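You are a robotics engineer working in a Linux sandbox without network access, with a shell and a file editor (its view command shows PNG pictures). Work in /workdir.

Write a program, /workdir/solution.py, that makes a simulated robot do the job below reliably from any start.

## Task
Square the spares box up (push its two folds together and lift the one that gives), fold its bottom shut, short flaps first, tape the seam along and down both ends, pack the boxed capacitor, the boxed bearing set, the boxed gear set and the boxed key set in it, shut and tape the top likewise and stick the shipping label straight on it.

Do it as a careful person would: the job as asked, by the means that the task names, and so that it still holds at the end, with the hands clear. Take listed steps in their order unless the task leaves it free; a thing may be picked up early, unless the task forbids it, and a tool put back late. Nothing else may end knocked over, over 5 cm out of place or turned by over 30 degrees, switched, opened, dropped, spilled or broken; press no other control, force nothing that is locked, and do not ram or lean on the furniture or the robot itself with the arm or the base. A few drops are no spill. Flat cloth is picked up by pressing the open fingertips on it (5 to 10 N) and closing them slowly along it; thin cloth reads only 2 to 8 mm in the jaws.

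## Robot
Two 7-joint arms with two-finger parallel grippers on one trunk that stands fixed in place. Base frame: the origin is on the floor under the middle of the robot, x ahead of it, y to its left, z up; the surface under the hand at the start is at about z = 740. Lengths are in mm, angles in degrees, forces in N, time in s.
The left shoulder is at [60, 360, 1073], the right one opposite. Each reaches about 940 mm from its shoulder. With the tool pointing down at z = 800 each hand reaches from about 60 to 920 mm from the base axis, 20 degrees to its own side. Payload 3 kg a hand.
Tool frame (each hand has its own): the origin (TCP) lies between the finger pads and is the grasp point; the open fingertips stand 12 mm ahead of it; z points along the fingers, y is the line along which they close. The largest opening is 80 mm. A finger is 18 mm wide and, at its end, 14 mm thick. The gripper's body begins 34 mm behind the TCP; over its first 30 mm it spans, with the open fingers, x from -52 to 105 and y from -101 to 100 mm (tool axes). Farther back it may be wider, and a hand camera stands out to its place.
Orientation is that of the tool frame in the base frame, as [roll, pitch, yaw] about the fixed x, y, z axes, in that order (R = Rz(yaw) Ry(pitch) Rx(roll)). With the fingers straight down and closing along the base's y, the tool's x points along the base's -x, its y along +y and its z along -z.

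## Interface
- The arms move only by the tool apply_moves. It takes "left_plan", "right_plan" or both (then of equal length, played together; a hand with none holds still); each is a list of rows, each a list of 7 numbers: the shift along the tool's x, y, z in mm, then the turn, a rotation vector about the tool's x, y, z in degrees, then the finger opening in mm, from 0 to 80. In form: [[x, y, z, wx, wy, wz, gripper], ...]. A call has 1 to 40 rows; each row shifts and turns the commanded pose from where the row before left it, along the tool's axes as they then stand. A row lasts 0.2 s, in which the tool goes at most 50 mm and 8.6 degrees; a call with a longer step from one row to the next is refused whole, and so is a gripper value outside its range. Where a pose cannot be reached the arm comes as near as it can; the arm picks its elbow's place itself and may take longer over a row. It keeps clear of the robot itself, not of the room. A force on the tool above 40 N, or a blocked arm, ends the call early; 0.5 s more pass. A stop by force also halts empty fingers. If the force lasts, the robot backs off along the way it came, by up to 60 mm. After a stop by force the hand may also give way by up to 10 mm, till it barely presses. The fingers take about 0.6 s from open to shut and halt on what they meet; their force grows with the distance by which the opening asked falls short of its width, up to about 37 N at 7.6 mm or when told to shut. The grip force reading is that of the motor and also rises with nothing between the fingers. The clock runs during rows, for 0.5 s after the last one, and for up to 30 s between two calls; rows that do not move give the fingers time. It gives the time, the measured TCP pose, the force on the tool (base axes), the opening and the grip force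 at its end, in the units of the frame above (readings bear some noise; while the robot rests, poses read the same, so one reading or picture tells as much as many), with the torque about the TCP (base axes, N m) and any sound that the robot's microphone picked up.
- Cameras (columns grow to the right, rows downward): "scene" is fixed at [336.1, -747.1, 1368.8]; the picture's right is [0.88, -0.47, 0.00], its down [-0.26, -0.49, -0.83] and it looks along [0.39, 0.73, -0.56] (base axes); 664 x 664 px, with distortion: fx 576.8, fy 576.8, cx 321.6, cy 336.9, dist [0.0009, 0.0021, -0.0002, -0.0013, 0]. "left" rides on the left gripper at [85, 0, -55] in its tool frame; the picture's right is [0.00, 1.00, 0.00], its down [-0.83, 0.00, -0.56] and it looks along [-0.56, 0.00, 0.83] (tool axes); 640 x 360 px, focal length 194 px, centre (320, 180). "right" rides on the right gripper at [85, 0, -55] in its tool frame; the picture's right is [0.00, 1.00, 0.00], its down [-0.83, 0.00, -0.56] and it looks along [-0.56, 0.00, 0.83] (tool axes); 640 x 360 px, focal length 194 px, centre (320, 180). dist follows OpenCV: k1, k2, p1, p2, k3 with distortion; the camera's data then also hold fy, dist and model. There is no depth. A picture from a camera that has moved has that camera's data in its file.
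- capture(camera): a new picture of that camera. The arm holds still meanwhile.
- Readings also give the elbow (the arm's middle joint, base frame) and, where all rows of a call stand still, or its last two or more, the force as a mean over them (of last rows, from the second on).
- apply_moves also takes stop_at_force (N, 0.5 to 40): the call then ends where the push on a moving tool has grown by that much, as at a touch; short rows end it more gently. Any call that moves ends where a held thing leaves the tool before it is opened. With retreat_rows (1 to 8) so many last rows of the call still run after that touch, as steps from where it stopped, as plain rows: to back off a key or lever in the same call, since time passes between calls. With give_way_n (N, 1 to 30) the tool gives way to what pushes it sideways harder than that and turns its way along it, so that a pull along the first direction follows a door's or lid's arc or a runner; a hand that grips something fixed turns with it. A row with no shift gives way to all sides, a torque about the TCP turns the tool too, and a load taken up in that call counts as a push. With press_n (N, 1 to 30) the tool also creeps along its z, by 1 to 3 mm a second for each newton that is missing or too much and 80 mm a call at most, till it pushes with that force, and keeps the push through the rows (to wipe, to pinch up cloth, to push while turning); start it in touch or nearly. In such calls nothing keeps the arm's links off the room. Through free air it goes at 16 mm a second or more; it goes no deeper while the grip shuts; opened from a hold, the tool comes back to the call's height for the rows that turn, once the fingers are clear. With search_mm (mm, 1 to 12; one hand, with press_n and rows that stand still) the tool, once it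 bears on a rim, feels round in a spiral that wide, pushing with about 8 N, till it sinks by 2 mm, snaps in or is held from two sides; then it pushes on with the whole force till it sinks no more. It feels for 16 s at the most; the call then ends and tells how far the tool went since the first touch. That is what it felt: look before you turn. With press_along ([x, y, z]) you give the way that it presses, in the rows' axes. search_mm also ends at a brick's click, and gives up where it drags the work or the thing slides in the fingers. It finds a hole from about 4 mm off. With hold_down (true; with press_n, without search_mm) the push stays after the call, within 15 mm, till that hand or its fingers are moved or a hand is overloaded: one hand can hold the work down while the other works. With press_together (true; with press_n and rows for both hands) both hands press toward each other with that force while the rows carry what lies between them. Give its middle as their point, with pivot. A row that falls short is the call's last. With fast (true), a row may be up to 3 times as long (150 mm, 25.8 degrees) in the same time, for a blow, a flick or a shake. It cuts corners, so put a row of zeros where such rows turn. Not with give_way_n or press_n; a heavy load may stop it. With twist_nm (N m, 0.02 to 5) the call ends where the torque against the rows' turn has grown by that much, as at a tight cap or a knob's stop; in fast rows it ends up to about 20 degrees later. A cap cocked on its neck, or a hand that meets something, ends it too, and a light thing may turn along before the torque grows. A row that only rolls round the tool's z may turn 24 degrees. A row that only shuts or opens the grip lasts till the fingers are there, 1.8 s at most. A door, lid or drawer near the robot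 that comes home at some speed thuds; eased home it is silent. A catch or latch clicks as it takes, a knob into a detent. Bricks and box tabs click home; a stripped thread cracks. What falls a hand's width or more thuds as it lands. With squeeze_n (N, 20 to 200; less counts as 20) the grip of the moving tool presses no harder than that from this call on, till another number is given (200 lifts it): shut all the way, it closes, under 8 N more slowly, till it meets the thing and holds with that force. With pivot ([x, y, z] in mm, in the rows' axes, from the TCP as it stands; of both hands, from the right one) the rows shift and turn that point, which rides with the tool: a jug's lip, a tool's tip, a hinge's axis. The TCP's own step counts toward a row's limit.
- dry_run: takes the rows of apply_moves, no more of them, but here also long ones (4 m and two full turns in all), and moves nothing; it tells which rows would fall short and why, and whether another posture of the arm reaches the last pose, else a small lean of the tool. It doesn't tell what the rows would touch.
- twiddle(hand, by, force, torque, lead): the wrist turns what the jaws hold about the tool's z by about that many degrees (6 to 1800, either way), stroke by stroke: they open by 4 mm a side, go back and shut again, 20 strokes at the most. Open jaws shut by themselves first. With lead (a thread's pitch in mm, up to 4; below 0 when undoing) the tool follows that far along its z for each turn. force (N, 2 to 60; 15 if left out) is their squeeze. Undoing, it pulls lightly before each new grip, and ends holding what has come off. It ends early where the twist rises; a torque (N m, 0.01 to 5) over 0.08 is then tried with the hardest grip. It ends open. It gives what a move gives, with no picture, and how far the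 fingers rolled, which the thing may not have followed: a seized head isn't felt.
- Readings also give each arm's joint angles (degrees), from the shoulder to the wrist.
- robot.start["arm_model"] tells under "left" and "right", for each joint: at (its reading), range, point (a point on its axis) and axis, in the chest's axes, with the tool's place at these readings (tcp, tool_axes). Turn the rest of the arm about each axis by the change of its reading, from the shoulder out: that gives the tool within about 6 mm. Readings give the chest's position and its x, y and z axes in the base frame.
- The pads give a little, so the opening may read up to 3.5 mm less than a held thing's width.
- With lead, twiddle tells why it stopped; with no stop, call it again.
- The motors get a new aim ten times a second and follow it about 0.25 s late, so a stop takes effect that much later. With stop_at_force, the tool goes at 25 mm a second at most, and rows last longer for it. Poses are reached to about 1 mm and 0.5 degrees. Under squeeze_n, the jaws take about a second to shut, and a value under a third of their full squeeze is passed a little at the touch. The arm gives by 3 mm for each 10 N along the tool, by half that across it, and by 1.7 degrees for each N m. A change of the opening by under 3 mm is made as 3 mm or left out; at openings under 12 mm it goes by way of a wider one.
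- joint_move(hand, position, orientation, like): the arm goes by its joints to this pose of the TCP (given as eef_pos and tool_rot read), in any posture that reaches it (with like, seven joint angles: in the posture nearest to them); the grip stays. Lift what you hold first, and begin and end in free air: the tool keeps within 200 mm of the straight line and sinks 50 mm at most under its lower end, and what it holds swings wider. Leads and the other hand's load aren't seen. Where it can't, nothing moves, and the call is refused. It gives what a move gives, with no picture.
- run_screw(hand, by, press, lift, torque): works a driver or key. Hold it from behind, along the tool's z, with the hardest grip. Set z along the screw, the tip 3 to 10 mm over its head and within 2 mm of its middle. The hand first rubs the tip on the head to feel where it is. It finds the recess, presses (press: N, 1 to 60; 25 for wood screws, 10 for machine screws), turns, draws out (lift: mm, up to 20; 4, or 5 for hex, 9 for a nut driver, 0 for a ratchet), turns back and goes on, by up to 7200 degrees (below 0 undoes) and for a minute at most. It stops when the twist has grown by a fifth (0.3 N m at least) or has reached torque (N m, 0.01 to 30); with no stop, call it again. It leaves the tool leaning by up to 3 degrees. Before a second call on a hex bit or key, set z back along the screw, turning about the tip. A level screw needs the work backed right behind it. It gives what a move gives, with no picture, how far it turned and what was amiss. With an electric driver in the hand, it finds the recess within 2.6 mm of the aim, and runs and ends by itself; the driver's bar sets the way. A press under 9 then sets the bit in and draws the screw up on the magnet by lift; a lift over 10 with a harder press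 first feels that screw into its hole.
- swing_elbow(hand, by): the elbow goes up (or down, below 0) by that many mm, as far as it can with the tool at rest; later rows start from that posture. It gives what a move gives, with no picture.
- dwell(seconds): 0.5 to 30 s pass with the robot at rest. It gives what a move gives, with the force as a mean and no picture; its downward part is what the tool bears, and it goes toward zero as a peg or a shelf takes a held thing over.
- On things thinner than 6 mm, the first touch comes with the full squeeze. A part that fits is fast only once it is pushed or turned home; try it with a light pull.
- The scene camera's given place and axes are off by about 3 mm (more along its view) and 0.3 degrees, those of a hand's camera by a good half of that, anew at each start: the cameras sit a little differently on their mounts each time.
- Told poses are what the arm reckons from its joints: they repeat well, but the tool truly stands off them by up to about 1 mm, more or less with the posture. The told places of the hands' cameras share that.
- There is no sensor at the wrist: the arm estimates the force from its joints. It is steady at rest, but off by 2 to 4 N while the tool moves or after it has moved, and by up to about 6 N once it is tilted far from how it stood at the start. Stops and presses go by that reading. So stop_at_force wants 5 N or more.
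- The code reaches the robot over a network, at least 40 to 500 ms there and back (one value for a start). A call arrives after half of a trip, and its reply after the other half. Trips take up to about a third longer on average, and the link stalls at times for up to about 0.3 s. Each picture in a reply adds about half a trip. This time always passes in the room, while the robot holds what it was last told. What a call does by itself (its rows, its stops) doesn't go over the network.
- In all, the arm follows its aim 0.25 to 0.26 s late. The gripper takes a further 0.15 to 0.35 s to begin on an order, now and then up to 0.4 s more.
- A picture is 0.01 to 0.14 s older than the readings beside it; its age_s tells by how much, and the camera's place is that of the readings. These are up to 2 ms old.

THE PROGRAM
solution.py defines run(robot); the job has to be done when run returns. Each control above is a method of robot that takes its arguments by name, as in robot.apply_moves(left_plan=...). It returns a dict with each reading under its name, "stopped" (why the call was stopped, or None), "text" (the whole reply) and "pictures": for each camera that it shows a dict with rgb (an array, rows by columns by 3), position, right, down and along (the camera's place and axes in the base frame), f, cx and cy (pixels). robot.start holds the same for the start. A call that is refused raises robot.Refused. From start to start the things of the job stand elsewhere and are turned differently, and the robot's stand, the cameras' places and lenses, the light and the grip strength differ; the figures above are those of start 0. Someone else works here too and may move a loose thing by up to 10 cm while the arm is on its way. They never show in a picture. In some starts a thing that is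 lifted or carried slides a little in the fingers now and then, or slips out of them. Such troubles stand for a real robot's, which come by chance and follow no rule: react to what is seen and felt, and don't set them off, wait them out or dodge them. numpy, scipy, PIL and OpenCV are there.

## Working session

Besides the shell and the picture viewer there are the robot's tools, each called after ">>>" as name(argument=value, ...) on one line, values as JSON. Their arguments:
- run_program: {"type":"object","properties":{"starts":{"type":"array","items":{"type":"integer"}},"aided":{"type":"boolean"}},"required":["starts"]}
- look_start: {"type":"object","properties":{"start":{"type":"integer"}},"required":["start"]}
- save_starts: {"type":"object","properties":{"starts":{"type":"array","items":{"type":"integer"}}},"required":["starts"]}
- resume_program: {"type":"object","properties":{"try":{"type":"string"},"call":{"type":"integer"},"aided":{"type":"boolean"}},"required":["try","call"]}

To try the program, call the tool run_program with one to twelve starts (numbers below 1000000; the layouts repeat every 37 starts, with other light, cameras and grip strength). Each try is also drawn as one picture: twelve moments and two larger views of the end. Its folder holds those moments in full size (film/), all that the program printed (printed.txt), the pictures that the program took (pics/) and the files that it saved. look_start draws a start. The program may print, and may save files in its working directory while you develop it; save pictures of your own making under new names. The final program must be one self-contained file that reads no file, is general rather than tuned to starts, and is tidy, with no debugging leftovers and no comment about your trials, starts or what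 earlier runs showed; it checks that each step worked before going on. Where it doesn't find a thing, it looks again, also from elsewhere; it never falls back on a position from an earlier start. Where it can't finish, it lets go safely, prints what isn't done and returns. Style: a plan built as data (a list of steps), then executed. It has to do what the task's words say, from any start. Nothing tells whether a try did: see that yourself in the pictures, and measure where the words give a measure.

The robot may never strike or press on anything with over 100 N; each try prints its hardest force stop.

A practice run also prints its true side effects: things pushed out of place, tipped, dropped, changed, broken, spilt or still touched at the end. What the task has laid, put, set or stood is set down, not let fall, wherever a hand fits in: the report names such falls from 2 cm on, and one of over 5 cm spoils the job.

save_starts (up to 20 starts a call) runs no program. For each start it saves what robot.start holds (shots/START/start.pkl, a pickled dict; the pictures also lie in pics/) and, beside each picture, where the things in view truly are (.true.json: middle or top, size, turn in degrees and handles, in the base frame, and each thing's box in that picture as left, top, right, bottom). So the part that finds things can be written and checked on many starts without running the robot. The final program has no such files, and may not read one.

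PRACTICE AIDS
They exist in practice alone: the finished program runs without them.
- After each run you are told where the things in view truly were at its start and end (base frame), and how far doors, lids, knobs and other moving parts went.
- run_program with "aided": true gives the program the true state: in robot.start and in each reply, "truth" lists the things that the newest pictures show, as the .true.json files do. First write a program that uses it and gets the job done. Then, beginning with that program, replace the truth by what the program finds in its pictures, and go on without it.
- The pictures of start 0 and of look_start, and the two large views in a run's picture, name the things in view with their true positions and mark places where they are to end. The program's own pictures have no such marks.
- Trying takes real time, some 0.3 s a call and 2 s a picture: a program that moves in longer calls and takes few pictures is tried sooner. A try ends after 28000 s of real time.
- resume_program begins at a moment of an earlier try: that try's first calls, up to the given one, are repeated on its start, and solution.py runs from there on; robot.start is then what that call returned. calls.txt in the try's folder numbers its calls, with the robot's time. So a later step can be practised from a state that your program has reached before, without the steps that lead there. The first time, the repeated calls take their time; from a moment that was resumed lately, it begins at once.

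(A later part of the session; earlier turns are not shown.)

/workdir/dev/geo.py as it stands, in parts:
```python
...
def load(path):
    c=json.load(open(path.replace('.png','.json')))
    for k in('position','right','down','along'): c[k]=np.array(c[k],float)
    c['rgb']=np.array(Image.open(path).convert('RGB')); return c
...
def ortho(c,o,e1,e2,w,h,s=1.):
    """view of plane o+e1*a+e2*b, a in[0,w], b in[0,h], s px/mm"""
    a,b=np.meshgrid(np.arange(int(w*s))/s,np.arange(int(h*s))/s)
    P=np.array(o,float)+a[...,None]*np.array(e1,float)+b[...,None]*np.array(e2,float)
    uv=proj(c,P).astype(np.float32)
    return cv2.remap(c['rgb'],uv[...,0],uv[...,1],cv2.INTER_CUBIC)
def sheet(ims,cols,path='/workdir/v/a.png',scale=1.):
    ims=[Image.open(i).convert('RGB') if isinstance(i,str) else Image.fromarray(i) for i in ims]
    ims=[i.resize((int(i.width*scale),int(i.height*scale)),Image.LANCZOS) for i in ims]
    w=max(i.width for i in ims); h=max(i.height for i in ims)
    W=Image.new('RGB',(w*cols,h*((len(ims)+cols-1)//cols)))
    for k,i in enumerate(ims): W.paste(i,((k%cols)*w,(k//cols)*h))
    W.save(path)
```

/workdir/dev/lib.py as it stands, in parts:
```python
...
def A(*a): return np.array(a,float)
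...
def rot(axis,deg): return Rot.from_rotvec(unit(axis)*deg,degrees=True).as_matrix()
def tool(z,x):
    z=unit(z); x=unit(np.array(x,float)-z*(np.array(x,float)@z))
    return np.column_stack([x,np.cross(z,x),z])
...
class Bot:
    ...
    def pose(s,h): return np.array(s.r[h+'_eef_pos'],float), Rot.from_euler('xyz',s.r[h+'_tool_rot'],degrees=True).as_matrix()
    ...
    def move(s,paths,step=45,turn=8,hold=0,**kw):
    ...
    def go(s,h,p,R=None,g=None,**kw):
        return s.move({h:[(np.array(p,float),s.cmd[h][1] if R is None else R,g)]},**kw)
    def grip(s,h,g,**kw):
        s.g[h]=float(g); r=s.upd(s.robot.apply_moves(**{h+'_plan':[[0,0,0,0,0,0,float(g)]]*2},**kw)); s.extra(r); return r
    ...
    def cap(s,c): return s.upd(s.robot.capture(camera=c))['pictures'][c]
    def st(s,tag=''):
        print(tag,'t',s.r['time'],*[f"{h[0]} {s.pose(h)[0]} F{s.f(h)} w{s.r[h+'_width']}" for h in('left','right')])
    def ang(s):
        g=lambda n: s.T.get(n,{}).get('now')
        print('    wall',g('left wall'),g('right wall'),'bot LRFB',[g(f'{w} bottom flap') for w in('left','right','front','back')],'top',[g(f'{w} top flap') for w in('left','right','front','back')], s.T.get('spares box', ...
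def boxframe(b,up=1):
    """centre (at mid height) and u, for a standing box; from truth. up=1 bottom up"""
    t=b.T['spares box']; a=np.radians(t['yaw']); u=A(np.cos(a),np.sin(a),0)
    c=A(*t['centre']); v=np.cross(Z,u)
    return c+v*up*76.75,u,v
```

>>> resume_program(try="028_start4", call=134, aided=true)

```text
start 4: the program ran to its end; ended at 278 s after 23 calls; force stops 0; side effects: order box back bottom is still touched; order box front bottom is still touched; order gun is still touched; picture: runs/029_start4/film.png
truly, at the start (base frame, mm): spares box middle [537.0, 22.0, 742.0], turned -87.0 degrees; boxed capacitor middle [654.0, 286.0, 767.0], turned 37.0 degrees; spares box inside top [492.0, 19.0, 818.0], turned -87.0 degrees; boxed bearing set middle [736.0, 347.0, 766.0], turned 42.0 degrees; boxed gear set middle [589.0, 368.0, 769.0], turned 32.0 degrees; boxed key set middle [665.0, 437.0, 765.0], turned 48.0 degrees; shipping label middle [817.0, -300.0, 815.0], turned -72.0 degrees; spares box back bottom flap middle [456.0, -133.0, 751.0], turned to 0.0 degrees (shut 90.0, open 0.0); spares box back wall middle [545.0, -128.0, 751.0], turned to 178.0 degrees (shut 90.0, open 0.0); spares box front bottom flap middle [448.0, 17.0, 742.0], turned to 0.0 degrees (shut 90.0, open 0.0); spares box left bottom flap middle [450.0, 52.0, 748.0], turned to 0.0 degrees (shut 90.0, open 0.0); spares box left wall middle [535.0, 57.0, 748.0], turned to 2.0 degrees (shut 90.0, open 0.0); spares box right bottom flap middle [462.0, -168.0, 744.0], turned to -0.0 degrees (shut 90.0, open 0.0); spares box right wall middle [547.0, -163.0, 744.0], turned to 2.0 degrees (shut 90.0, open 0.0); spares box back top flap middle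 [633.0, -123.0, 751.0], turned to 0.0 degrees (shut 90.0, open 0.0); spares box front top flap middle [626.0, 26.0, 742.0], turned to 0.0 degrees (shut 90.0, open 0.0)
truly, at the end (base frame, mm): spares box middle [545.0, -125.0, 866.0], turned -1.0 degrees; boxed capacitor middle [654.0, 286.0, 767.0], turned 37.0 degrees; spares box inside top [546.0, -48.0, 911.0], turned -1.0 degrees; boxed bearing set middle [736.0, 347.0, 766.0], turned 42.0 degrees; boxed gear set middle [589.0, 368.0, 769.0], turned 32.0 degrees; boxed key set middle [665.0, 437.0, 765.0], turned 48.0 degrees; shipping label middle [817.0, -300.0, 815.0], turned -72.0 degrees; spares box left bottom flap middle [473.0, -47.0, 913.0], turned to 90.0 degrees (shut 90.0, open 0.0); red tape gun middle [669.0, -55.0, 1066.0], turned 179.0 degrees; spares box front bottom flap middle [545.0, -87.0, 917.0], turned to 90.3 degrees (shut 90.0, open 0.0); spares box back bottom flap middle [548.0, -10.0, 917.0], turned to 90.3 degrees (shut 90.0, open 0.0); spares box left wall middle [435.0, -46.0, 866.0], turned to 89.6 degrees (shut 90.0, open 0.0); spares box back wall middle [549.0, 29.0, 866.0], turned to 90.4 degrees (shut 90.0, open 0.0); spares box right bottom flap middle [620.0, -50.0, 913.0], turned to 90.0 degrees (shut 90.0, open 0.0); spares box left top flap middle [434.0, -46.0, 782.0], turned to -1.2 degrees (shut 90.0, open 0.0); spares box front top flap middle [545.0, -124.0, 778.0], turned to 1.4 degrees (shut 90.0, open 0.0)
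truly, parts that move: spares box back bottom flap turns from 90 (shut) to 0 (open) degrees: 0 at the start, 0 to 90.3 on the way, 90.3 at the end; spares box back wall turns from 90 (shut) to 0 (open) degrees: 178 at the start, 90.3 to 178 on the way, 90.4 at the end; spares box front bottom flap turns from 90 (shut) to 0 (open) degrees: 0 at the start, 0 to 90.3 on the way, 90.3 at the end; spares box left bottom flap turns from 90 (shut) to 0 (open) degrees: 0 at the start, 0 to 90 on the way, 90 at the end; spares box left wall turns from 90 (shut) to 0 (open) degrees: 2 at the start, 2 to 89.7 on the way, 89.6 at the end; spares box right bottom flap turns from 90 (shut) to 0 (open) degrees: -0 at the start, -0 to 90 on the way, 90 at the end; spares box right wall turns from 90 (shut) to 0 (open) degrees: 2 at the start, 2 to 2 on the way, 2 at the end; spares box back top flap turns from 90 (shut) to 0 (open) degrees: 0 at the start, 0 to 0 on the way, 0 at the end
0 [138.4  -6.3  -3.9] F [-3.   1.  -7.5] [-0.9  0.  14.3] w 22.0 [545.0, -125.0, 866.0] 90 []
128 [127.4  -2.3   0.1] F [-3.9  3.7 -6.2] [-1.   0.  14.4] w 22.0 [545.0, -125.0, 866.0] 90 []
125 [125.4  -2.3  -0.2] F [-2.7  3.5 -6.9] [-1.  -0.1 14.4] w 22.0 [545.0, -125.0, 866.0] 90 []
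122 [125.5  -2.3  -0.7] F [ 0.1  1.9 -5.7] [-1.1  0.1 14.4] w 22.0 [545.0, -125.0, 866.0] 90 []
119 [124.3  -3.1  -0.6] F [ 3.2  1.7 -6.4] [-1.2  0.2 14.5] w 22.0 [545.0, -125.0, 866.0] 90 []
  >> heard: rip
15 [123.7  -2.8  14.2] F [ 2.2  2.3 -7.2] [-1.4  0.  14.5] w 22.0 [545.0, -125.0, 866.0] 90 []
  >> heard: rip
30 [123.7  -3.1  29.3] F [ 0.2  1.4 -7.3] [-1.2  0.  14.4] w 22.0 [545.0, -125.0, 866.0] 90 []
  >> heard: rip
50 [123.4  -3.6  48.9] F [-0.5  2.5 -5.9] [-1.2  0.2 14.4] w 22.0 [545.0, -125.0, 866.0] 90 []
  >> heard: rip
edge [115.2  -2.6  63.4] F [-0.3  1.5 -5.3] [-1.  -0.2 14.4] w 22.0 [545.0, -125.0, 866.0] 90 []
  >> heard: rip
90 [88.6 -1.7 67. ] F [-2.4  3.2  3.9] [-0.7 -0.5 14. ] w 22.0 [545.0, -125.0, 866.0] 90 []
  >> heard: rip
60 [58.6 -1.  66.9] F [-2.4  1.6  0.4] [-0.5 -0.3 14.1] w 22.0 [545.0, -125.0, 866.0] 90 []
```

```bash
cd /workdir; python3 -c "
import sys,glob; sys.path.insert(0,'dev')
from geo import *
f=sorted(glob.glob('runs/029_start4/pics/*_left.png'))[-3:]
s=sorted(glob.glob('runs/029_start4/pics/*_scene.png'))[-1]
sheet(f+[load(s)['rgb'][150:510,0:640]],2,scale=1.2)
"
```

```text
(no output)
```

View /workdir/v/a.png

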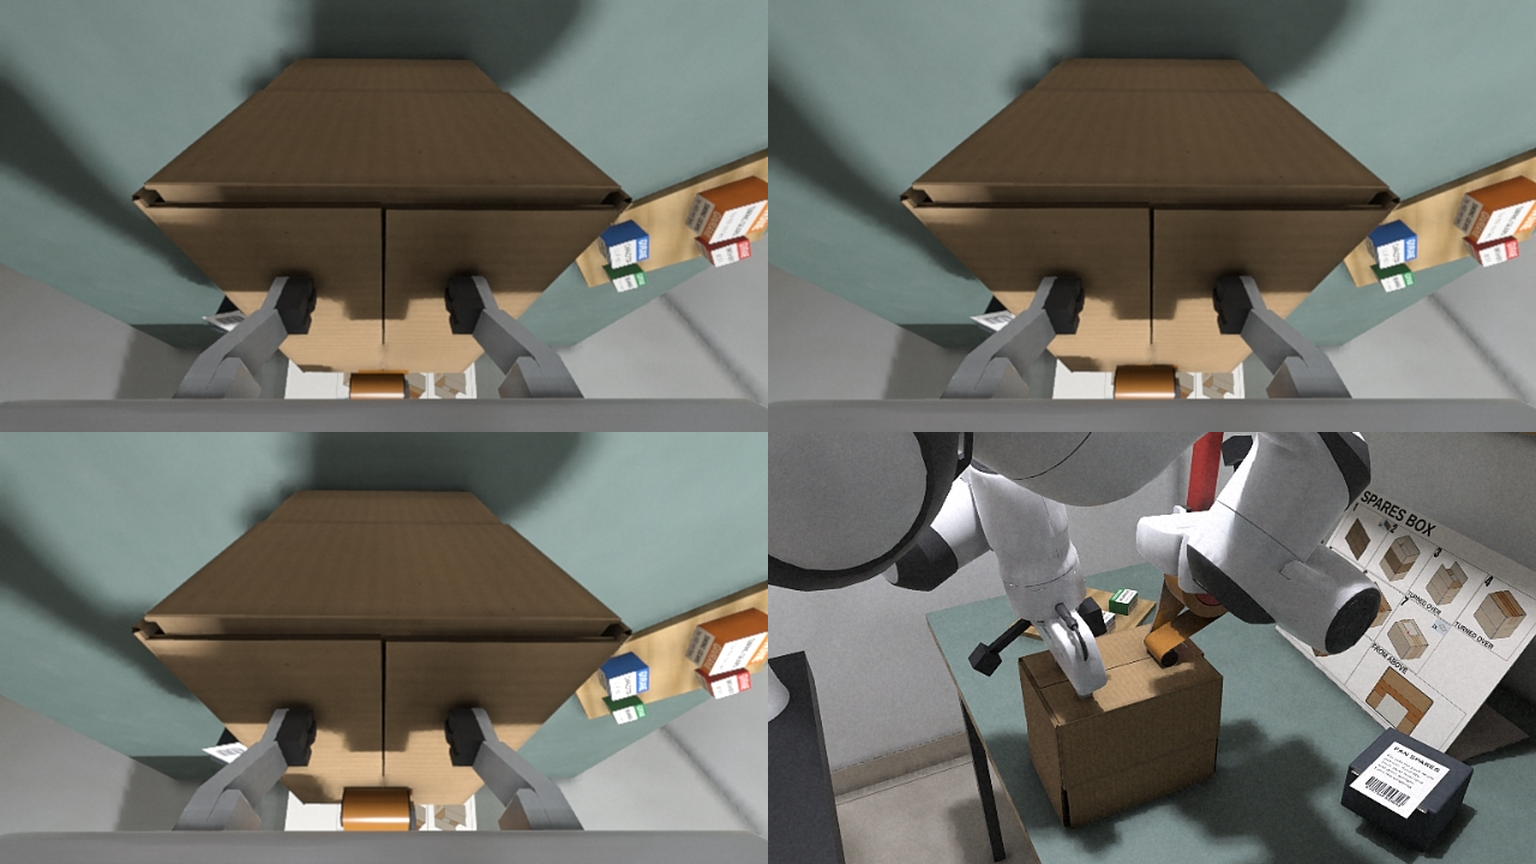

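```bash
cd /workdir; tail -1 runs/029_start4/calls.txt
cat > solution.py <<'E'
import sys; sys.path.insert(0,'/workdir/dev')
from lib import *
def run(robot):
    b=Bot(robot)
    def rep(tag,cam='left'):
        b.cap(cam); p,R=b.pose('right'); t=b.T['spares box']
        print(tag,p+R@A(-178,34*SG,0)-c,'F',b.f('right'),b.f('left'),'w',b.r['right_width'],t['centre'],t['tilt'],[b.T[w+' bottom flap']['now'] for w in('front','back')],[n for n in b.T if 'tape' in n and 'gun' not in n])
    b.cap('left')
    c,u,v=boxframe(b); GA=-36
    def gun(x,z,phi):
        a=u*np.cos(np.radians(phi))-Z*np.sin(np.radians(phi)); bb=np.cross(-v,a)
        return c+u*x+Z*z-a*(142-GA)+bb*34,tool(v,-a)
    def hold(x,z,y=0,d=-1): return c+u*x+v*y+Z*(66+z),tool(-Z,u*d if d else v),60
    SG=-1
    b.move({'left':[hold(-60,30),hold(-60,60,260)]},step=25); rep('left off')
    b.move({'right':[gun(x,65,np.interp(x,[-95,60],[40,95])) for x in np.linspace(50,-95,16)]},step=10,hold=2); rep('run')
    b.move({'left':[hold(70,60,220,0),hold(75,40,0,1)]}); rep('left over');print(b.r['left_joint angles'])
    b.move({'left':[hold(75,-2.5,0,1)]},step=6,hold=2); rep('left on')
    b.move({'right':[gun(-110-10*np.sin(t),52+13*np.cos(t),40) for t in np.linspace(0,np.pi/2,6)]},step=3,hold=2); rep('edge')
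    b.go('right',*gun(-120,25,40),step=4,hold=2); rep('down')
    b.go('right',*gun(-120,0,40),step=4,hold=2); rep('down')
    for ph in(50,55,60,65,70,80):
        bl=-11*np.cos(np.radians(ph))+25*np.sin(np.radians(ph))
        b.go('right',*gun(-107.5-max(12.5,bl),0,ph),step=4,turn=2,hold=2); rep(ph)
    b.go('right',*gun(-170,0,80),step=5,hold=2); rep('away')
    b.cap('scene')
E
```

```text
157 278.1 s capture
```

>>> resume_program(try="029_start4", call=157, aided=true)

```text
start 4: the program ran to its end; ended at 331 s after 31 calls; force stops 1, the hardest at 40 N; side effects: order box back bottom is still touched; order gun is still touched; picture: runs/030_start4/film.png
truly, at the start (base frame, mm): spares box middle [537.0, 22.0, 742.0], turned -87.0 degrees; boxed capacitor middle [654.0, 286.0, 767.0], turned 37.0 degrees; spares box inside top [492.0, 19.0, 818.0], turned -87.0 degrees; boxed bearing set middle [736.0, 347.0, 766.0], turned 42.0 degrees; boxed gear set middle [589.0, 368.0, 769.0], turned 32.0 degrees; boxed key set middle [665.0, 437.0, 765.0], turned 48.0 degrees; shipping label middle [817.0, -300.0, 815.0], turned -72.0 degrees; spares box back bottom flap middle [456.0, -133.0, 751.0], turned to 0.0 degrees (shut 90.0, open 0.0); spares box back wall middle [545.0, -128.0, 751.0], turned to 178.0 degrees (shut 90.0, open 0.0); spares box front bottom flap middle [448.0, 17.0, 742.0], turned to 0.0 degrees (shut 90.0, open 0.0); spares box left bottom flap middle [450.0, 52.0, 748.0], turned to 0.0 degrees (shut 90.0, open 0.0); spares box left wall middle [535.0, 57.0, 748.0], turned to 2.0 degrees (shut 90.0, open 0.0); spares box right bottom flap middle [462.0, -168.0, 744.0], turned to -0.0 degrees (shut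 90.0, open 0.0); spares box right wall middle [547.0, -163.0, 744.0], turned to 2.0 degrees (shut 90.0, open 0.0); spares box back top flap middle [633.0, -123.0, 751.0], turned to 0.0 degrees (shut 90.0, open 0.0); spares box front top flap middle [626.0, 26.0, 742.0], turned to 0.0 degrees (shut 90.0, open 0.0)
truly, at the end (base frame, mm): spares box middle [545.0, -117.0, 866.0], turned -1.0 degrees; boxed capacitor middle [654.0, 286.0, 767.0], turned 37.0 degrees; spares box inside top [546.0, -40.0, 911.0], turned -1.0 degrees; boxed bearing set middle [736.0, 347.0, 766.0], turned 42.0 degrees; boxed gear set middle [589.0, 368.0, 769.0], turned 32.0 degrees; boxed key set middle [665.0, 437.0, 765.0], turned 48.0 degrees; shipping label middle [817.0, -300.0, 815.0], turned -72.0 degrees; spares box right bottom flap middle [620.0, -41.0, 913.0], turned to 90.1 degrees (shut 90.0, open 0.0); spares box right wall middle [659.0, -42.0, 866.0], turned to 89.6 degrees (shut 90.0, open 0.0); red tape gun middle [433.0, -41.0, 1046.0], turned 17.0 degrees; spares box front bottom flap middle [546.0, -79.0, 917.0], turned to 90.3 degrees (shut 90.0, open 0.0); spares box back bottom flap middle [548.0, -1.0, 917.0], turned to 90.4 degrees (shut 90.0, open 0.0); spares box back wall middle [549.0, 37.0, 866.0], turned to 90.4 degrees (shut 90.0, open 0.0); spares box right top flap middle [659.0, -43.0, 781.0], turned to 0.2 degrees (shut 90.0, open 0.0); spares box front top flap middle [545.0, -116.0, 778.0], turned to 1.4 degrees (shut 90.0, open 0.0); spares box left wall middle [435.0, -38.0, 866.0], turned to 89.6 degrees (shut 90.0, open 0.0)
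truly, parts that move: spares box back bottom flap turns from 90 (shut) to 0 (open) degrees: 0 at the start, 0 to 90.4 on the way, 90.4 at the end; spares box back wall turns from 90 (shut) to 0 (open) degrees: 178 at the start, 90.4 to 178 on the way, 90.4 at the end; spares box front bottom flap turns from 90 (shut) to 0 (open) degrees: 0 at the start, 0 to 90.3 on the way, 90.3 at the end; spares box left bottom flap turns from 90 (shut) to 0 (open) degrees: 0 at the start, 0 to 90.1 on the way, 90.1 at the end; spares box left wall turns from 90 (shut) to 0 (open) degrees: 2 at the start, 2 to 89.6 on the way, 89.6 at the end; spares box right bottom flap turns from 90 (shut) to 0 (open) degrees: -0 at the start, -0 to 90.1 on the way, 90.1 at the end; spares box right wall turns from 90 (shut) to 0 (open) degrees: 2 at the start, 2 to 89.6 on the way, 89.6 at the end; spares box back top flap turns from 90 (shut) to 0 (open) degrees: 0 at the start, 0 to 0.7 on the way, 0.7 at the end
-90.3   2.2  64.5] F [-4.2  2.7  2.7] [-0.3 -0.9  1.4] w 22.0 [545.0, -125.0, 866.0] 90 [90.3, 90.3] []
left over [-90.8   2.2  64.4] F [-2.1  1.3  1.6] [ 0.2 -1.4  1.2] w 22.0 [545.0, -125.0, 866.0] 90 [90.3, 90.3] []
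[-3.5, 44.5, 52.5, 87.4, -36.7, 67.1, -125.2]
left on [-91.1   1.1  64.7] F [-2.7  0.9  1.8] [-1.8  0.6 15.4] w 22.0 [545.0, -126.0, 866.0] 90 [90.3, 90.3] []
  >> heard: rip
edge [-114.4    3.8   54.6] F [-4.6  2.8  5.2] [-1.4  0.5 15.4] w 23.4 [545.0, -126.0, 866.0] 90 [90.3, 90.3] []
  >> heard: rip
down [-113.1    4.8   28.5] F [-3.5  1.3  5.6] [-1.2  0.2 15.4] w 26.9 [545.0, -126.0, 866.0] 90 [90.3, 90.3] []
  OFF right [ 1.5  0.8 -0.7] 4.9 [6.4, -15.0, 21.5, 169.2, 118.3, 82.9, -30.5]
  >> heard: rip
down [-106.9    1.8    9.6] F [-5.3  0.2 12.2] [-1.4  1.1 15.6] w 30.4 [545.0, -125.0, 866.0] 90 [90.3, 90.3] []
  OFF right [1.5 1.2 1. ] 5.5 [5.6, -15.0, 19.7, 165.6, 115.4, 82.2, -17.6]
  >> heard: rip
50 [-103.7    3.4   10.2] F [-7.1  1.5 14.7] [-1.2  1.1 15.4] w 32.2 [545.0, -125.0, 866.0] 90 [90.3, 90.3] []
  OFF right [1.3 1.4 1.9] 5.6 [5.3, -14.4, 18.8, 163.8, 114.3, 82.1, -11.5]
55 [-104.5    4.5    9.9] F [-6.2  2.3 14.4] [-1.3  1.6 15.1] w 33.6 [545.0, -125.0, 866.0] 90 [90.3, 90.3] []
  OFF right [1.7 0.9 3.3] 6.2 [4.8, -13.7, 18.1, 161.9, 112.9, 81.9, -5.9]
60 [-103.7    4.4   10.8] F [-5.4  1.4 16.4] [-1.2  1.7 15.3] w 34.6 [545.0, -125.0, 866.0] 90 [90.3, 90.3] []
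  OFF right [1.3 1.  3.8] 6.5 [4.5, -12.4, 17.4, 159.8, 111.8, 81.8, -0.3]
65 [-104.9    5.1    9.9] F [-6.4  0.7 17.8] [-1.   2.  15.3] w 37.1 [545.0, -125.0, 866.0] 90 [90.3, 90.4] []
  OFF right [-1.   1.3  4.1] 7.6 [4.2, -11.1, 16.9, 158.0, 111.0, 81.8, 4.0]
  >> the left forearm leant on something, up to 9 N
70 [-105.1    6.1    9.4] F [-11.4  -1.6  19. ] [-4.5  1.7 13.8] w 38.8 [545.0, -124.0, 866.0] 90 [90.3, 90.4] []
  OFF right [-23.9   3.8   4. ] 18.0 [4.1, -9.4, 16.3, 156.6, 110.0, 83.3, 3.4]
  >> the left forearm leant on something, up to 45 N
  >> stopped in row 5 (right hand): the force on the tool passed its limit at 40 N (the readings are from after the stop); the commanded pose is now the measured one
80 [-98.5  12.8  12. ] F [-3.4  2.3  3.8] [-2.4 -1.   3.8] w 37.1 [545.0, -117.0, 866.0] 90 [90.3, 90.4] []
  OFF right [ 2.   1.  10.8] 6.4 [5.2, -13.6, 16.2, 159.2, 111.0, 82.2, 16.6]
  >> the left forearm leant on something, up to 10 N
away [-148.2    8.1   11.6] F [-1.5  2.7 25.9] [ 0.7 -0.4  2. ] w 44.8 [545.0, -117.0, 866.0] 90 [90.3, 90.4] []
```

```bash
cd /workdir; python3 -c "
import sys,glob; sys.path.insert(0,'dev')
from geo import *
f=sorted(glob.glob('runs/030_start4/pics/*_left.png'))
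s=sorted(glob.glob('runs/030_start4/pics/*_scene.png'))[-1]
sheet([f[-13],f[-12],f[-1],load(s)['rgb'][150:510,0:640]],2,scale=1.2)
"
```

```text
(no output)
```

View /workdir/v/a.png

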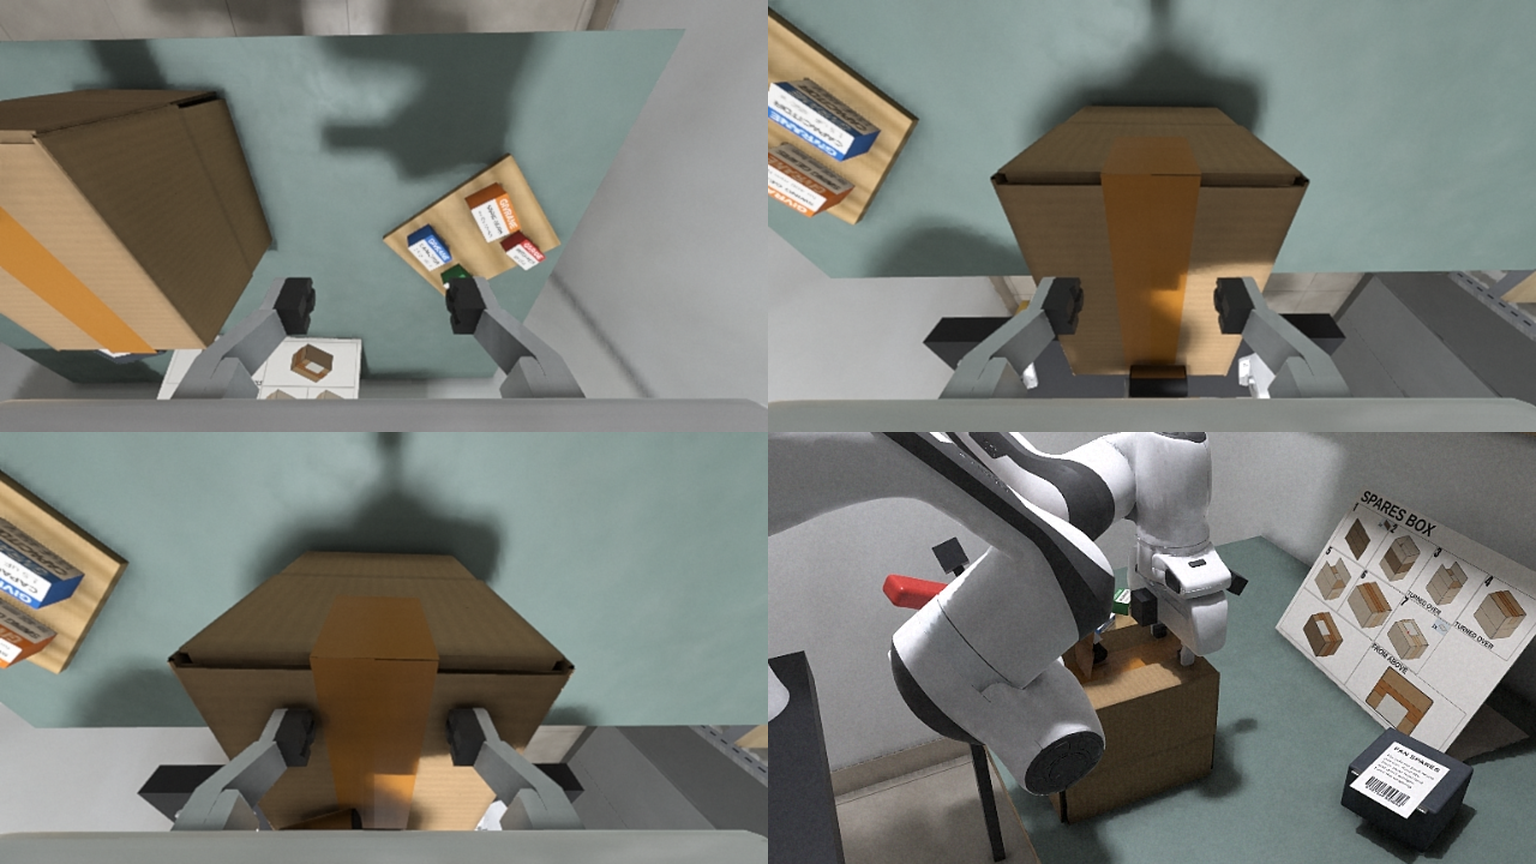

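```bash
cd /workdir; python3 - <<'E'
s=open('solution.py').read()
s=s[:s.index("    b.move({'left':[hold(-60,30)")]+'''    def side(z,x=20,y=57):
        zz=-v*np.sin(.58)-Z*np.cos(.58); return c+u*x+v*y+Z*(54+z)-zz*12,tool(zz,v),70
    b.move({'left':[hold(-60,30),hold(-60,40,120),side(40,0,100),side(15)]},step=25); b.move({'left':[side(0)]},step=4,hold=2); rep('side')
    b.move({'right':[gun(x,65,np.interp(x,[-95,60],[40,95])) for x in np.linspace(50,-100,16)]},step=10,hold=2); rep('run')
    b.move({'right':[gun(-113-16*np.sin(t),52+15*np.cos(t),40) for t in np.linspace(0,np.pi/2,6)]+[gun(-128,42,40)]},step=3,hold=2); rep('edge')
    b.go('right',*gun(-121,40,40),step=4,hold=2); rep('in')
    b.go('right',*gun(-121,20,40),step=4,hold=2); rep('down')
    b.go('right',*gun(-121,0,40),step=4,hold=2); rep('down')
    for ph in(50,55,60,65,70,80):
        bl=-11*np.cos(np.radians(ph))+25*np.sin(np.radians(ph))
        b.go('right',*gun(-108.5-max(12.5,bl),0,ph),step=4,turn=2,hold=2); rep(ph)
    b.go('right',*gun(-170,0,70),step=5,hold=2); rep('away')
    b.go('right',*gun(-190,30,70),step=5,hold=2); rep('away')
    b.move({'left':[side(40),hold(-130,80,150)]}); b.cap('left')
    b.cap('scene')
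'''
open('solution.py','w').write(s)
E
```

```text
(no output)
```

>>> resume_program(try="029_start4", call=157, aided=true)

```text
start 4: the program ran to its end; ended at 338 s after 34 calls; force stops 0; side effects: order gun is still touched; picture: runs/031_start4/film.png
truly, at the start (base frame, mm): spares box middle [537.0, 22.0, 742.0], turned -87.0 degrees; boxed capacitor middle [654.0, 286.0, 767.0], turned 37.0 degrees; spares box inside top [492.0, 19.0, 818.0], turned -87.0 degrees; boxed bearing set middle [736.0, 347.0, 766.0], turned 42.0 degrees; boxed gear set middle [589.0, 368.0, 769.0], turned 32.0 degrees; boxed key set middle [665.0, 437.0, 765.0], turned 48.0 degrees; shipping label middle [817.0, -300.0, 815.0], turned -72.0 degrees; spares box back bottom flap middle [456.0, -133.0, 751.0], turned to 0.0 degrees (shut 90.0, open 0.0); spares box back wall middle [545.0, -128.0, 751.0], turned to 178.0 degrees (shut 90.0, open 0.0); spares box front bottom flap middle [448.0, 17.0, 742.0], turned to 0.0 degrees (shut 90.0, open 0.0); spares box left bottom flap middle [450.0, 52.0, 748.0], turned to 0.0 degrees (shut 90.0, open 0.0); spares box left wall middle [535.0, 57.0, 748.0], turned to 2.0 degrees (shut 90.0, open 0.0); spares box right bottom flap middle [462.0, -168.0, 744.0], turned to -0.0 degrees (shut 90.0, open 0.0); spares box right wall middle [547.0, -163.0, 744.0], turned to 2.0 degrees (shut 90.0, open 0.0); spares box back top flap middle [633.0, -123.0, 751.0], turned to 0.0 degrees (shut 90.0, open 0.0); spares box front top flap middle [626.0, 26.0, 742.0], turned to 0.0 degrees (shut 90.0, open 0.0)
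truly, at the end (base frame, mm): spares box middle [547.0, -124.0, 866.0], turned -1.0 degrees; boxed capacitor middle [654.0, 286.0, 767.0], turned 37.0 degrees; spares box inside top [548.0, -47.0, 911.0], turned -1.0 degrees; boxed bearing set middle [736.0, 347.0, 766.0], turned 42.0 degrees; boxed gear set middle [589.0, 368.0, 769.0], turned 32.0 degrees; boxed key set middle [665.0, 437.0, 765.0], turned 48.0 degrees; shipping label middle [817.0, -300.0, 815.0], turned -72.0 degrees; red tape gun middle [356.0, -50.0, 1040.0], turned -1.0 degrees; spares box left bottom flap middle [474.0, -46.0, 913.0], turned to 90.0 degrees (shut 90.0, open 0.0); spares box back bottom flap middle [549.0, -8.0, 917.0], turned to 90.3 degrees (shut 90.0, open 0.0); spares box back wall middle [549.0, 30.0, 866.0], turned to 90.3 degrees (shut 90.0, open 0.0); spares box left wall middle [436.0, -45.0, 866.0], turned to 89.7 degrees (shut 90.0, open 0.0); spares box front bottom flap middle [547.0, -86.0, 917.0], turned to 90.3 degrees (shut 90.0, open 0.0); spares box right bottom flap middle [622.0, -48.0, 913.0], turned to 90.0 degrees (shut 90.0, open 0.0); spares box left top flap middle [435.0, -45.0, 782.0], turned to -1.2 degrees (shut 90.0, open 0.0); spares box back top flap middle [549.0, 29.0, 778.0], turned to 1.1 degrees (shut 90.0, open 0.0)
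truly, parts that move: spares box back bottom flap turns from 90 (shut) to 0 (open) degrees: 0 at the start, 0 to 90.3 on the way, 90.3 at the end; spares box back wall turns from 90 (shut) to 0 (open) degrees: 178 at the start, 90.3 to 178 on the way, 90.3 at the end; spares box front bottom flap turns from 90 (shut) to 0 (open) degrees: 0 at the start, 0 to 90.3 on the way, 90.3 at the end; spares box left bottom flap turns from 90 (shut) to 0 (open) degrees: 0 at the start, 0 to 90 on the way, 90 at the end; spares box left wall turns from 90 (shut) to 0 (open) degrees: 2 at the start, 2 to 89.7 on the way, 89.7 at the end; spares box right bottom flap turns from 90 (shut) to 0 (open) degrees: -0 at the start, -0 to 90 on the way, 90 at the end; spares box right wall turns from 90 (shut) to 0 (open) degrees: 2 at the start, 2 to 89.7 on the way, 89.7 at the end; spares box back top flap turns from 90 (shut) to 0 (open) degrees: 0 at the start, 0 to 1.2 on the way, 1.1 at the end
side [58.1 -1.4 67. ] F [-3.1  3.   2.6] [-5.5  0.7 25.2] w 22.0 [545.0, -126.0, 866.0] 90 [90.3, 90.3] []
  >> heard: rip
run [-96.    2.   64.4] F [-2.7  1.5  2.2] [-4.2  0.1 25. ] w 22.0 [545.0, -125.0, 866.0] 90 [90.3, 90.3] []
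edge [-127.4    2.9   35.4] F [-4.6  2.1 -5.1] [-4.3 -0.1 25.6] w 22.0 [545.0, -125.0, 866.0] 90 [90.3, 90.3] []
  >> heard: rip
in [-124.3    3.6   31.8] F [-8.6  2.5 -5.4] [-3.7 -0.2 25.2] w 22.0 [545.0, -125.0, 866.0] 90 [90.3, 90.3] []
  >> heard: rip
down [-123.4    3.3   12.4] F [-7.1  2.2 -6.2] [-3.7 -0.1 25.2] w 22.4 [545.0, -125.0, 866.0] 90 [90.3, 90.3] []
down [-123.3    3.7   -8.5] F [-5.6  1.8 -5.9] [-3.7 -0.2 25.3] w 22.4 [545.0, -125.0, 866.0] 90 [90.3, 90.3] []
  >> heard: snap
50 [-124.4    3.4   -6.8] F [-12.4   1.4  -2. ] [-2.4 -0.5 24.6] w 22.4 [545.0, -125.0, 866.0] 90 [90.3, 90.3] []
55 [-126.7    4.5   -5.2] F [-17.6   1.8   2.2] [ 0.5  0.  24. ] w 22.8 [547.0, -124.0, 866.0] 90 [90.3, 90.3] []
60 [-129.     5.9   -3.5] F [-18.1   2.3   5.8] [ 0.9 -0.3 23.6] w 23.1 [547.0, -124.0, 866.0] 90 [90.3, 90.3] []
65 [-130.4    6.2   -2.2] F [-16.2   2.6   9.1] [ 1.3 -0.8 23.4] w 24.1 [547.0, -125.0, 866.0] 90 [90.3, 90.3] []
70 [-132.     6.6   -0.1] F [-17.5   3.1  15.8] [ 1.7 -0.9 23.4] w 24.5 [547.0, -125.0, 866.0] 90 [90.3, 90.3] []
80 [-132.7    8.1    5.7] F [-16.3   1.9  30.4] [ 2.1 -0.3 23.2] w 25.9 [547.0, -124.0, 866.0] 90 [90.3, 90.3] []
away [-167.9    4.2   -6.3] F [-2.2  2.1 -6.9] [-0.2 -0.5 24.6] w 22.0 [547.0, -125.0, 866.0] 90 [90.3, 90.3] []
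away [-188.5    4.6   23.6] F [-2.8  0.7 -5.9] [-0.1 -0.4 24.7] w 22.0 [547.0, -125.0, 866.0] 90 [90.3, 90.3] []
```

```bash
cd /workdir; cat runs/031_start4/printed.txt | cut -c1-170; python3 -c "
import sys,glob; sys.path.insert(0,'dev')
from geo import *
f=sorted(glob.glob('runs/031_start4/pics/*_left.png'))
s=sorted(glob.glob('runs/031_start4/pics/*_scene.png'))[-1]
sheet([f[-13],f[-3],f[-1],load(s)['rgb'][150:510,0:640]],2,scale=1.2)
"
```

```text
side [58.1 -1.4 67. ] F [-3.1  3.   2.6] [-5.5  0.7 25.2] w 22.0 [545.0, -126.0, 866.0] 90 [90.3, 90.3] []
  >> heard: rip
run [-96.    2.   64.4] F [-2.7  1.5  2.2] [-4.2  0.1 25. ] w 22.0 [545.0, -125.0, 866.0] 90 [90.3, 90.3] []
edge [-127.4    2.9   35.4] F [-4.6  2.1 -5.1] [-4.3 -0.1 25.6] w 22.0 [545.0, -125.0, 866.0] 90 [90.3, 90.3] []
  >> heard: rip
in [-124.3    3.6   31.8] F [-8.6  2.5 -5.4] [-3.7 -0.2 25.2] w 22.0 [545.0, -125.0, 866.0] 90 [90.3, 90.3] []
  >> heard: rip
down [-123.4    3.3   12.4] F [-7.1  2.2 -6.2] [-3.7 -0.1 25.2] w 22.4 [545.0, -125.0, 866.0] 90 [90.3, 90.3] []
down [-123.3    3.7   -8.5] F [-5.6  1.8 -5.9] [-3.7 -0.2 25.3] w 22.4 [545.0, -125.0, 866.0] 90 [90.3, 90.3] []
  >> heard: snap
50 [-124.4    3.4   -6.8] F [-12.4   1.4  -2. ] [-2.4 -0.5 24.6] w 22.4 [545.0, -125.0, 866.0] 90 [90.3, 90.3] []
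55 [-126.7    4.5   -5.2] F [-17.6   1.8   2.2] [ 0.5  0.  24. ] w 22.8 [547.0, -124.0, 866.0] 90 [90.3, 90.3] []
60 [-129.     5.9   -3.5] F [-18.1   2.3   5.8] [ 0.9 -0.3 23.6] w 23.1 [547.0, -124.0, 866.0] 90 [90.3, 90.3] []
65 [-130.4    6.2   -2.2] F [-16.2   2.6   9.1] [ 1.3 -0.8 23.4] w 24.1 [547.0, -125.0, 866.0] 90 [90.3, 90.3] []
70 [-132.     6.6   -0.1] F [-17.5   3.1  15.8] [ 1.7 -0.9 23.4] w 24.5 [547.0, -125.0, 866.0] 90 [90.3, 90.3] []
80 [-132.7    8.1    5.7] F [-16.3   1.9  30.4] [ 2.1 -0.3 23.2] w 25.9 [547.0, -124.0, 866.0] 90 [90.3, 90.3] []
away [-167.9    4.2   -6.3] F [-2.2  2.1 -6.9] [-0.2 -0.5 24.6] w 22.0 [547.0, -125.0, 866.0] 90 [90.3, 90.3] []
away [-188.5    4.6   23.6] F [-2.8  0.7 -5.9] [-0.1 -0.4 24.7] w 22.0 [547.0, -125.0, 866.0] 90 [90.3, 90.3] []
```

View /workdir/v/a.png

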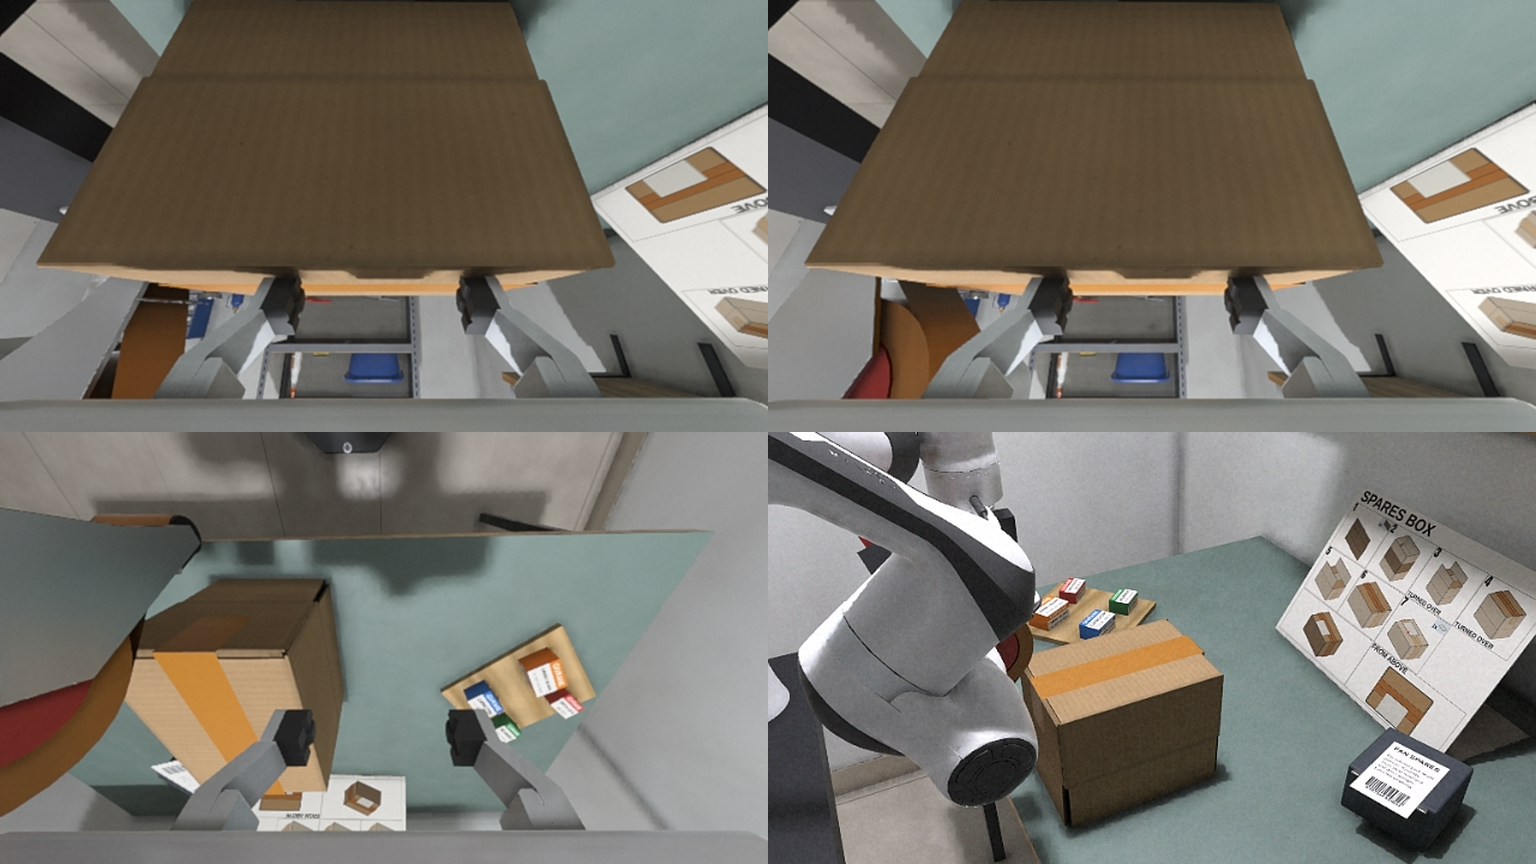

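```bash
cd /workdir; tail -1 runs/031_start4/calls.txt
python3 -c "
import sys,glob; sys.path.insert(0,'dev')
from geo import *
c=load(sorted(glob.glob('runs/031_start4/pics/*_left.png'))[-1])
a=ortho(c,[434,-47+90,930],[0,-1,0],[0,0,-1],180,130,3).copy()
c=load(sorted(glob.glob('runs/030_start4/pics/*_left.png'))[-1])
b=ortho(c,[660.5,-42-90,930],[0,1,0],[0,0,-1],180,130,3).copy()
for im in(a,b):
    for k in range(10,130,10): cv2.line(im,(0,k*3),(30,k*3),(255,255,0),1)
sheet([a,b],2,'/workdir/v/b.png')
"
cat > solution.py <<'E'
import sys; sys.path.insert(0,'/workdir/dev')
from lib import *
def run(robot):
    b=Bot(robot)
    def rep(tag,c='left'): b.st(tag); b.cap(c); b.ang()
    b.cap('left'); c,u,v=boxframe(b)
    p=A(661-36,-474-18,767)
    b.move({'right':[(A(480,-300,1080),tool(Y,Z-X)),(A(600,-420,1000),tool(Y,-X)),(p+Z*100,tool(-Z,-X))],'left':[(A(500,200,1050),tool(-Z,Y))]*3},turn=6)
    b.go('right',p+Z*15,step=20); b.go('right',p,step=3,hold=2); b.st('down'); b.grip('right',50); b.go('right',p+Z*150); b.cap('right'); print(b.T['red tape gun'])
    zc=110
    def hand(h,th,gap,lift=0):
        s=1 if h=='left' else -1; T=np.radians(th); Q=rot(-v,th)
        H=113.5*abs(np.sin(T))+max(zc*np.cos(T),-(180.5-zc)*np.cos(T))+lift
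        x0=Q@(-Z*s); z0=-v*s; lam=np.radians(30*np.cos(T)*s)
        zz=z0*np.cos(lam)+x0*np.sin(lam)
        return A(c[0],c[1],740+H)+v*s*(78.5+7*abs(np.sin(lam))+gap)-zz*12,tool(zz,x0),80
    S=('left','right')
    b.move({h:[hand(h,0,60,150),hand(h,0,20)] for h in S}); rep('at'); print(b.r['left_joint angles'],b.r['right_joint angles'])
    b.move({h:[hand(h,0,-4)] for h in S},step=4,hold=2); rep('clamp')
    for a0 in (0,60,120):
        b.move({h:[hand(h,th,-4,10) for th in range(a0,a0+61,6)] for h in S},step=15); rep(a0+60); print(b.r['left_joint angles'],b.r['right_joint angles'])
    b.move({h:[hand(h,180,-4,1)] for h in S},step=3,hold=2); rep('down')
    b.move({h:[hand(h,180,20,1),hand(h,180,60,200)] for h in S},step=25); rep('free'); b.cap('scene')
E
```

```text
191 337.6 s capture
```

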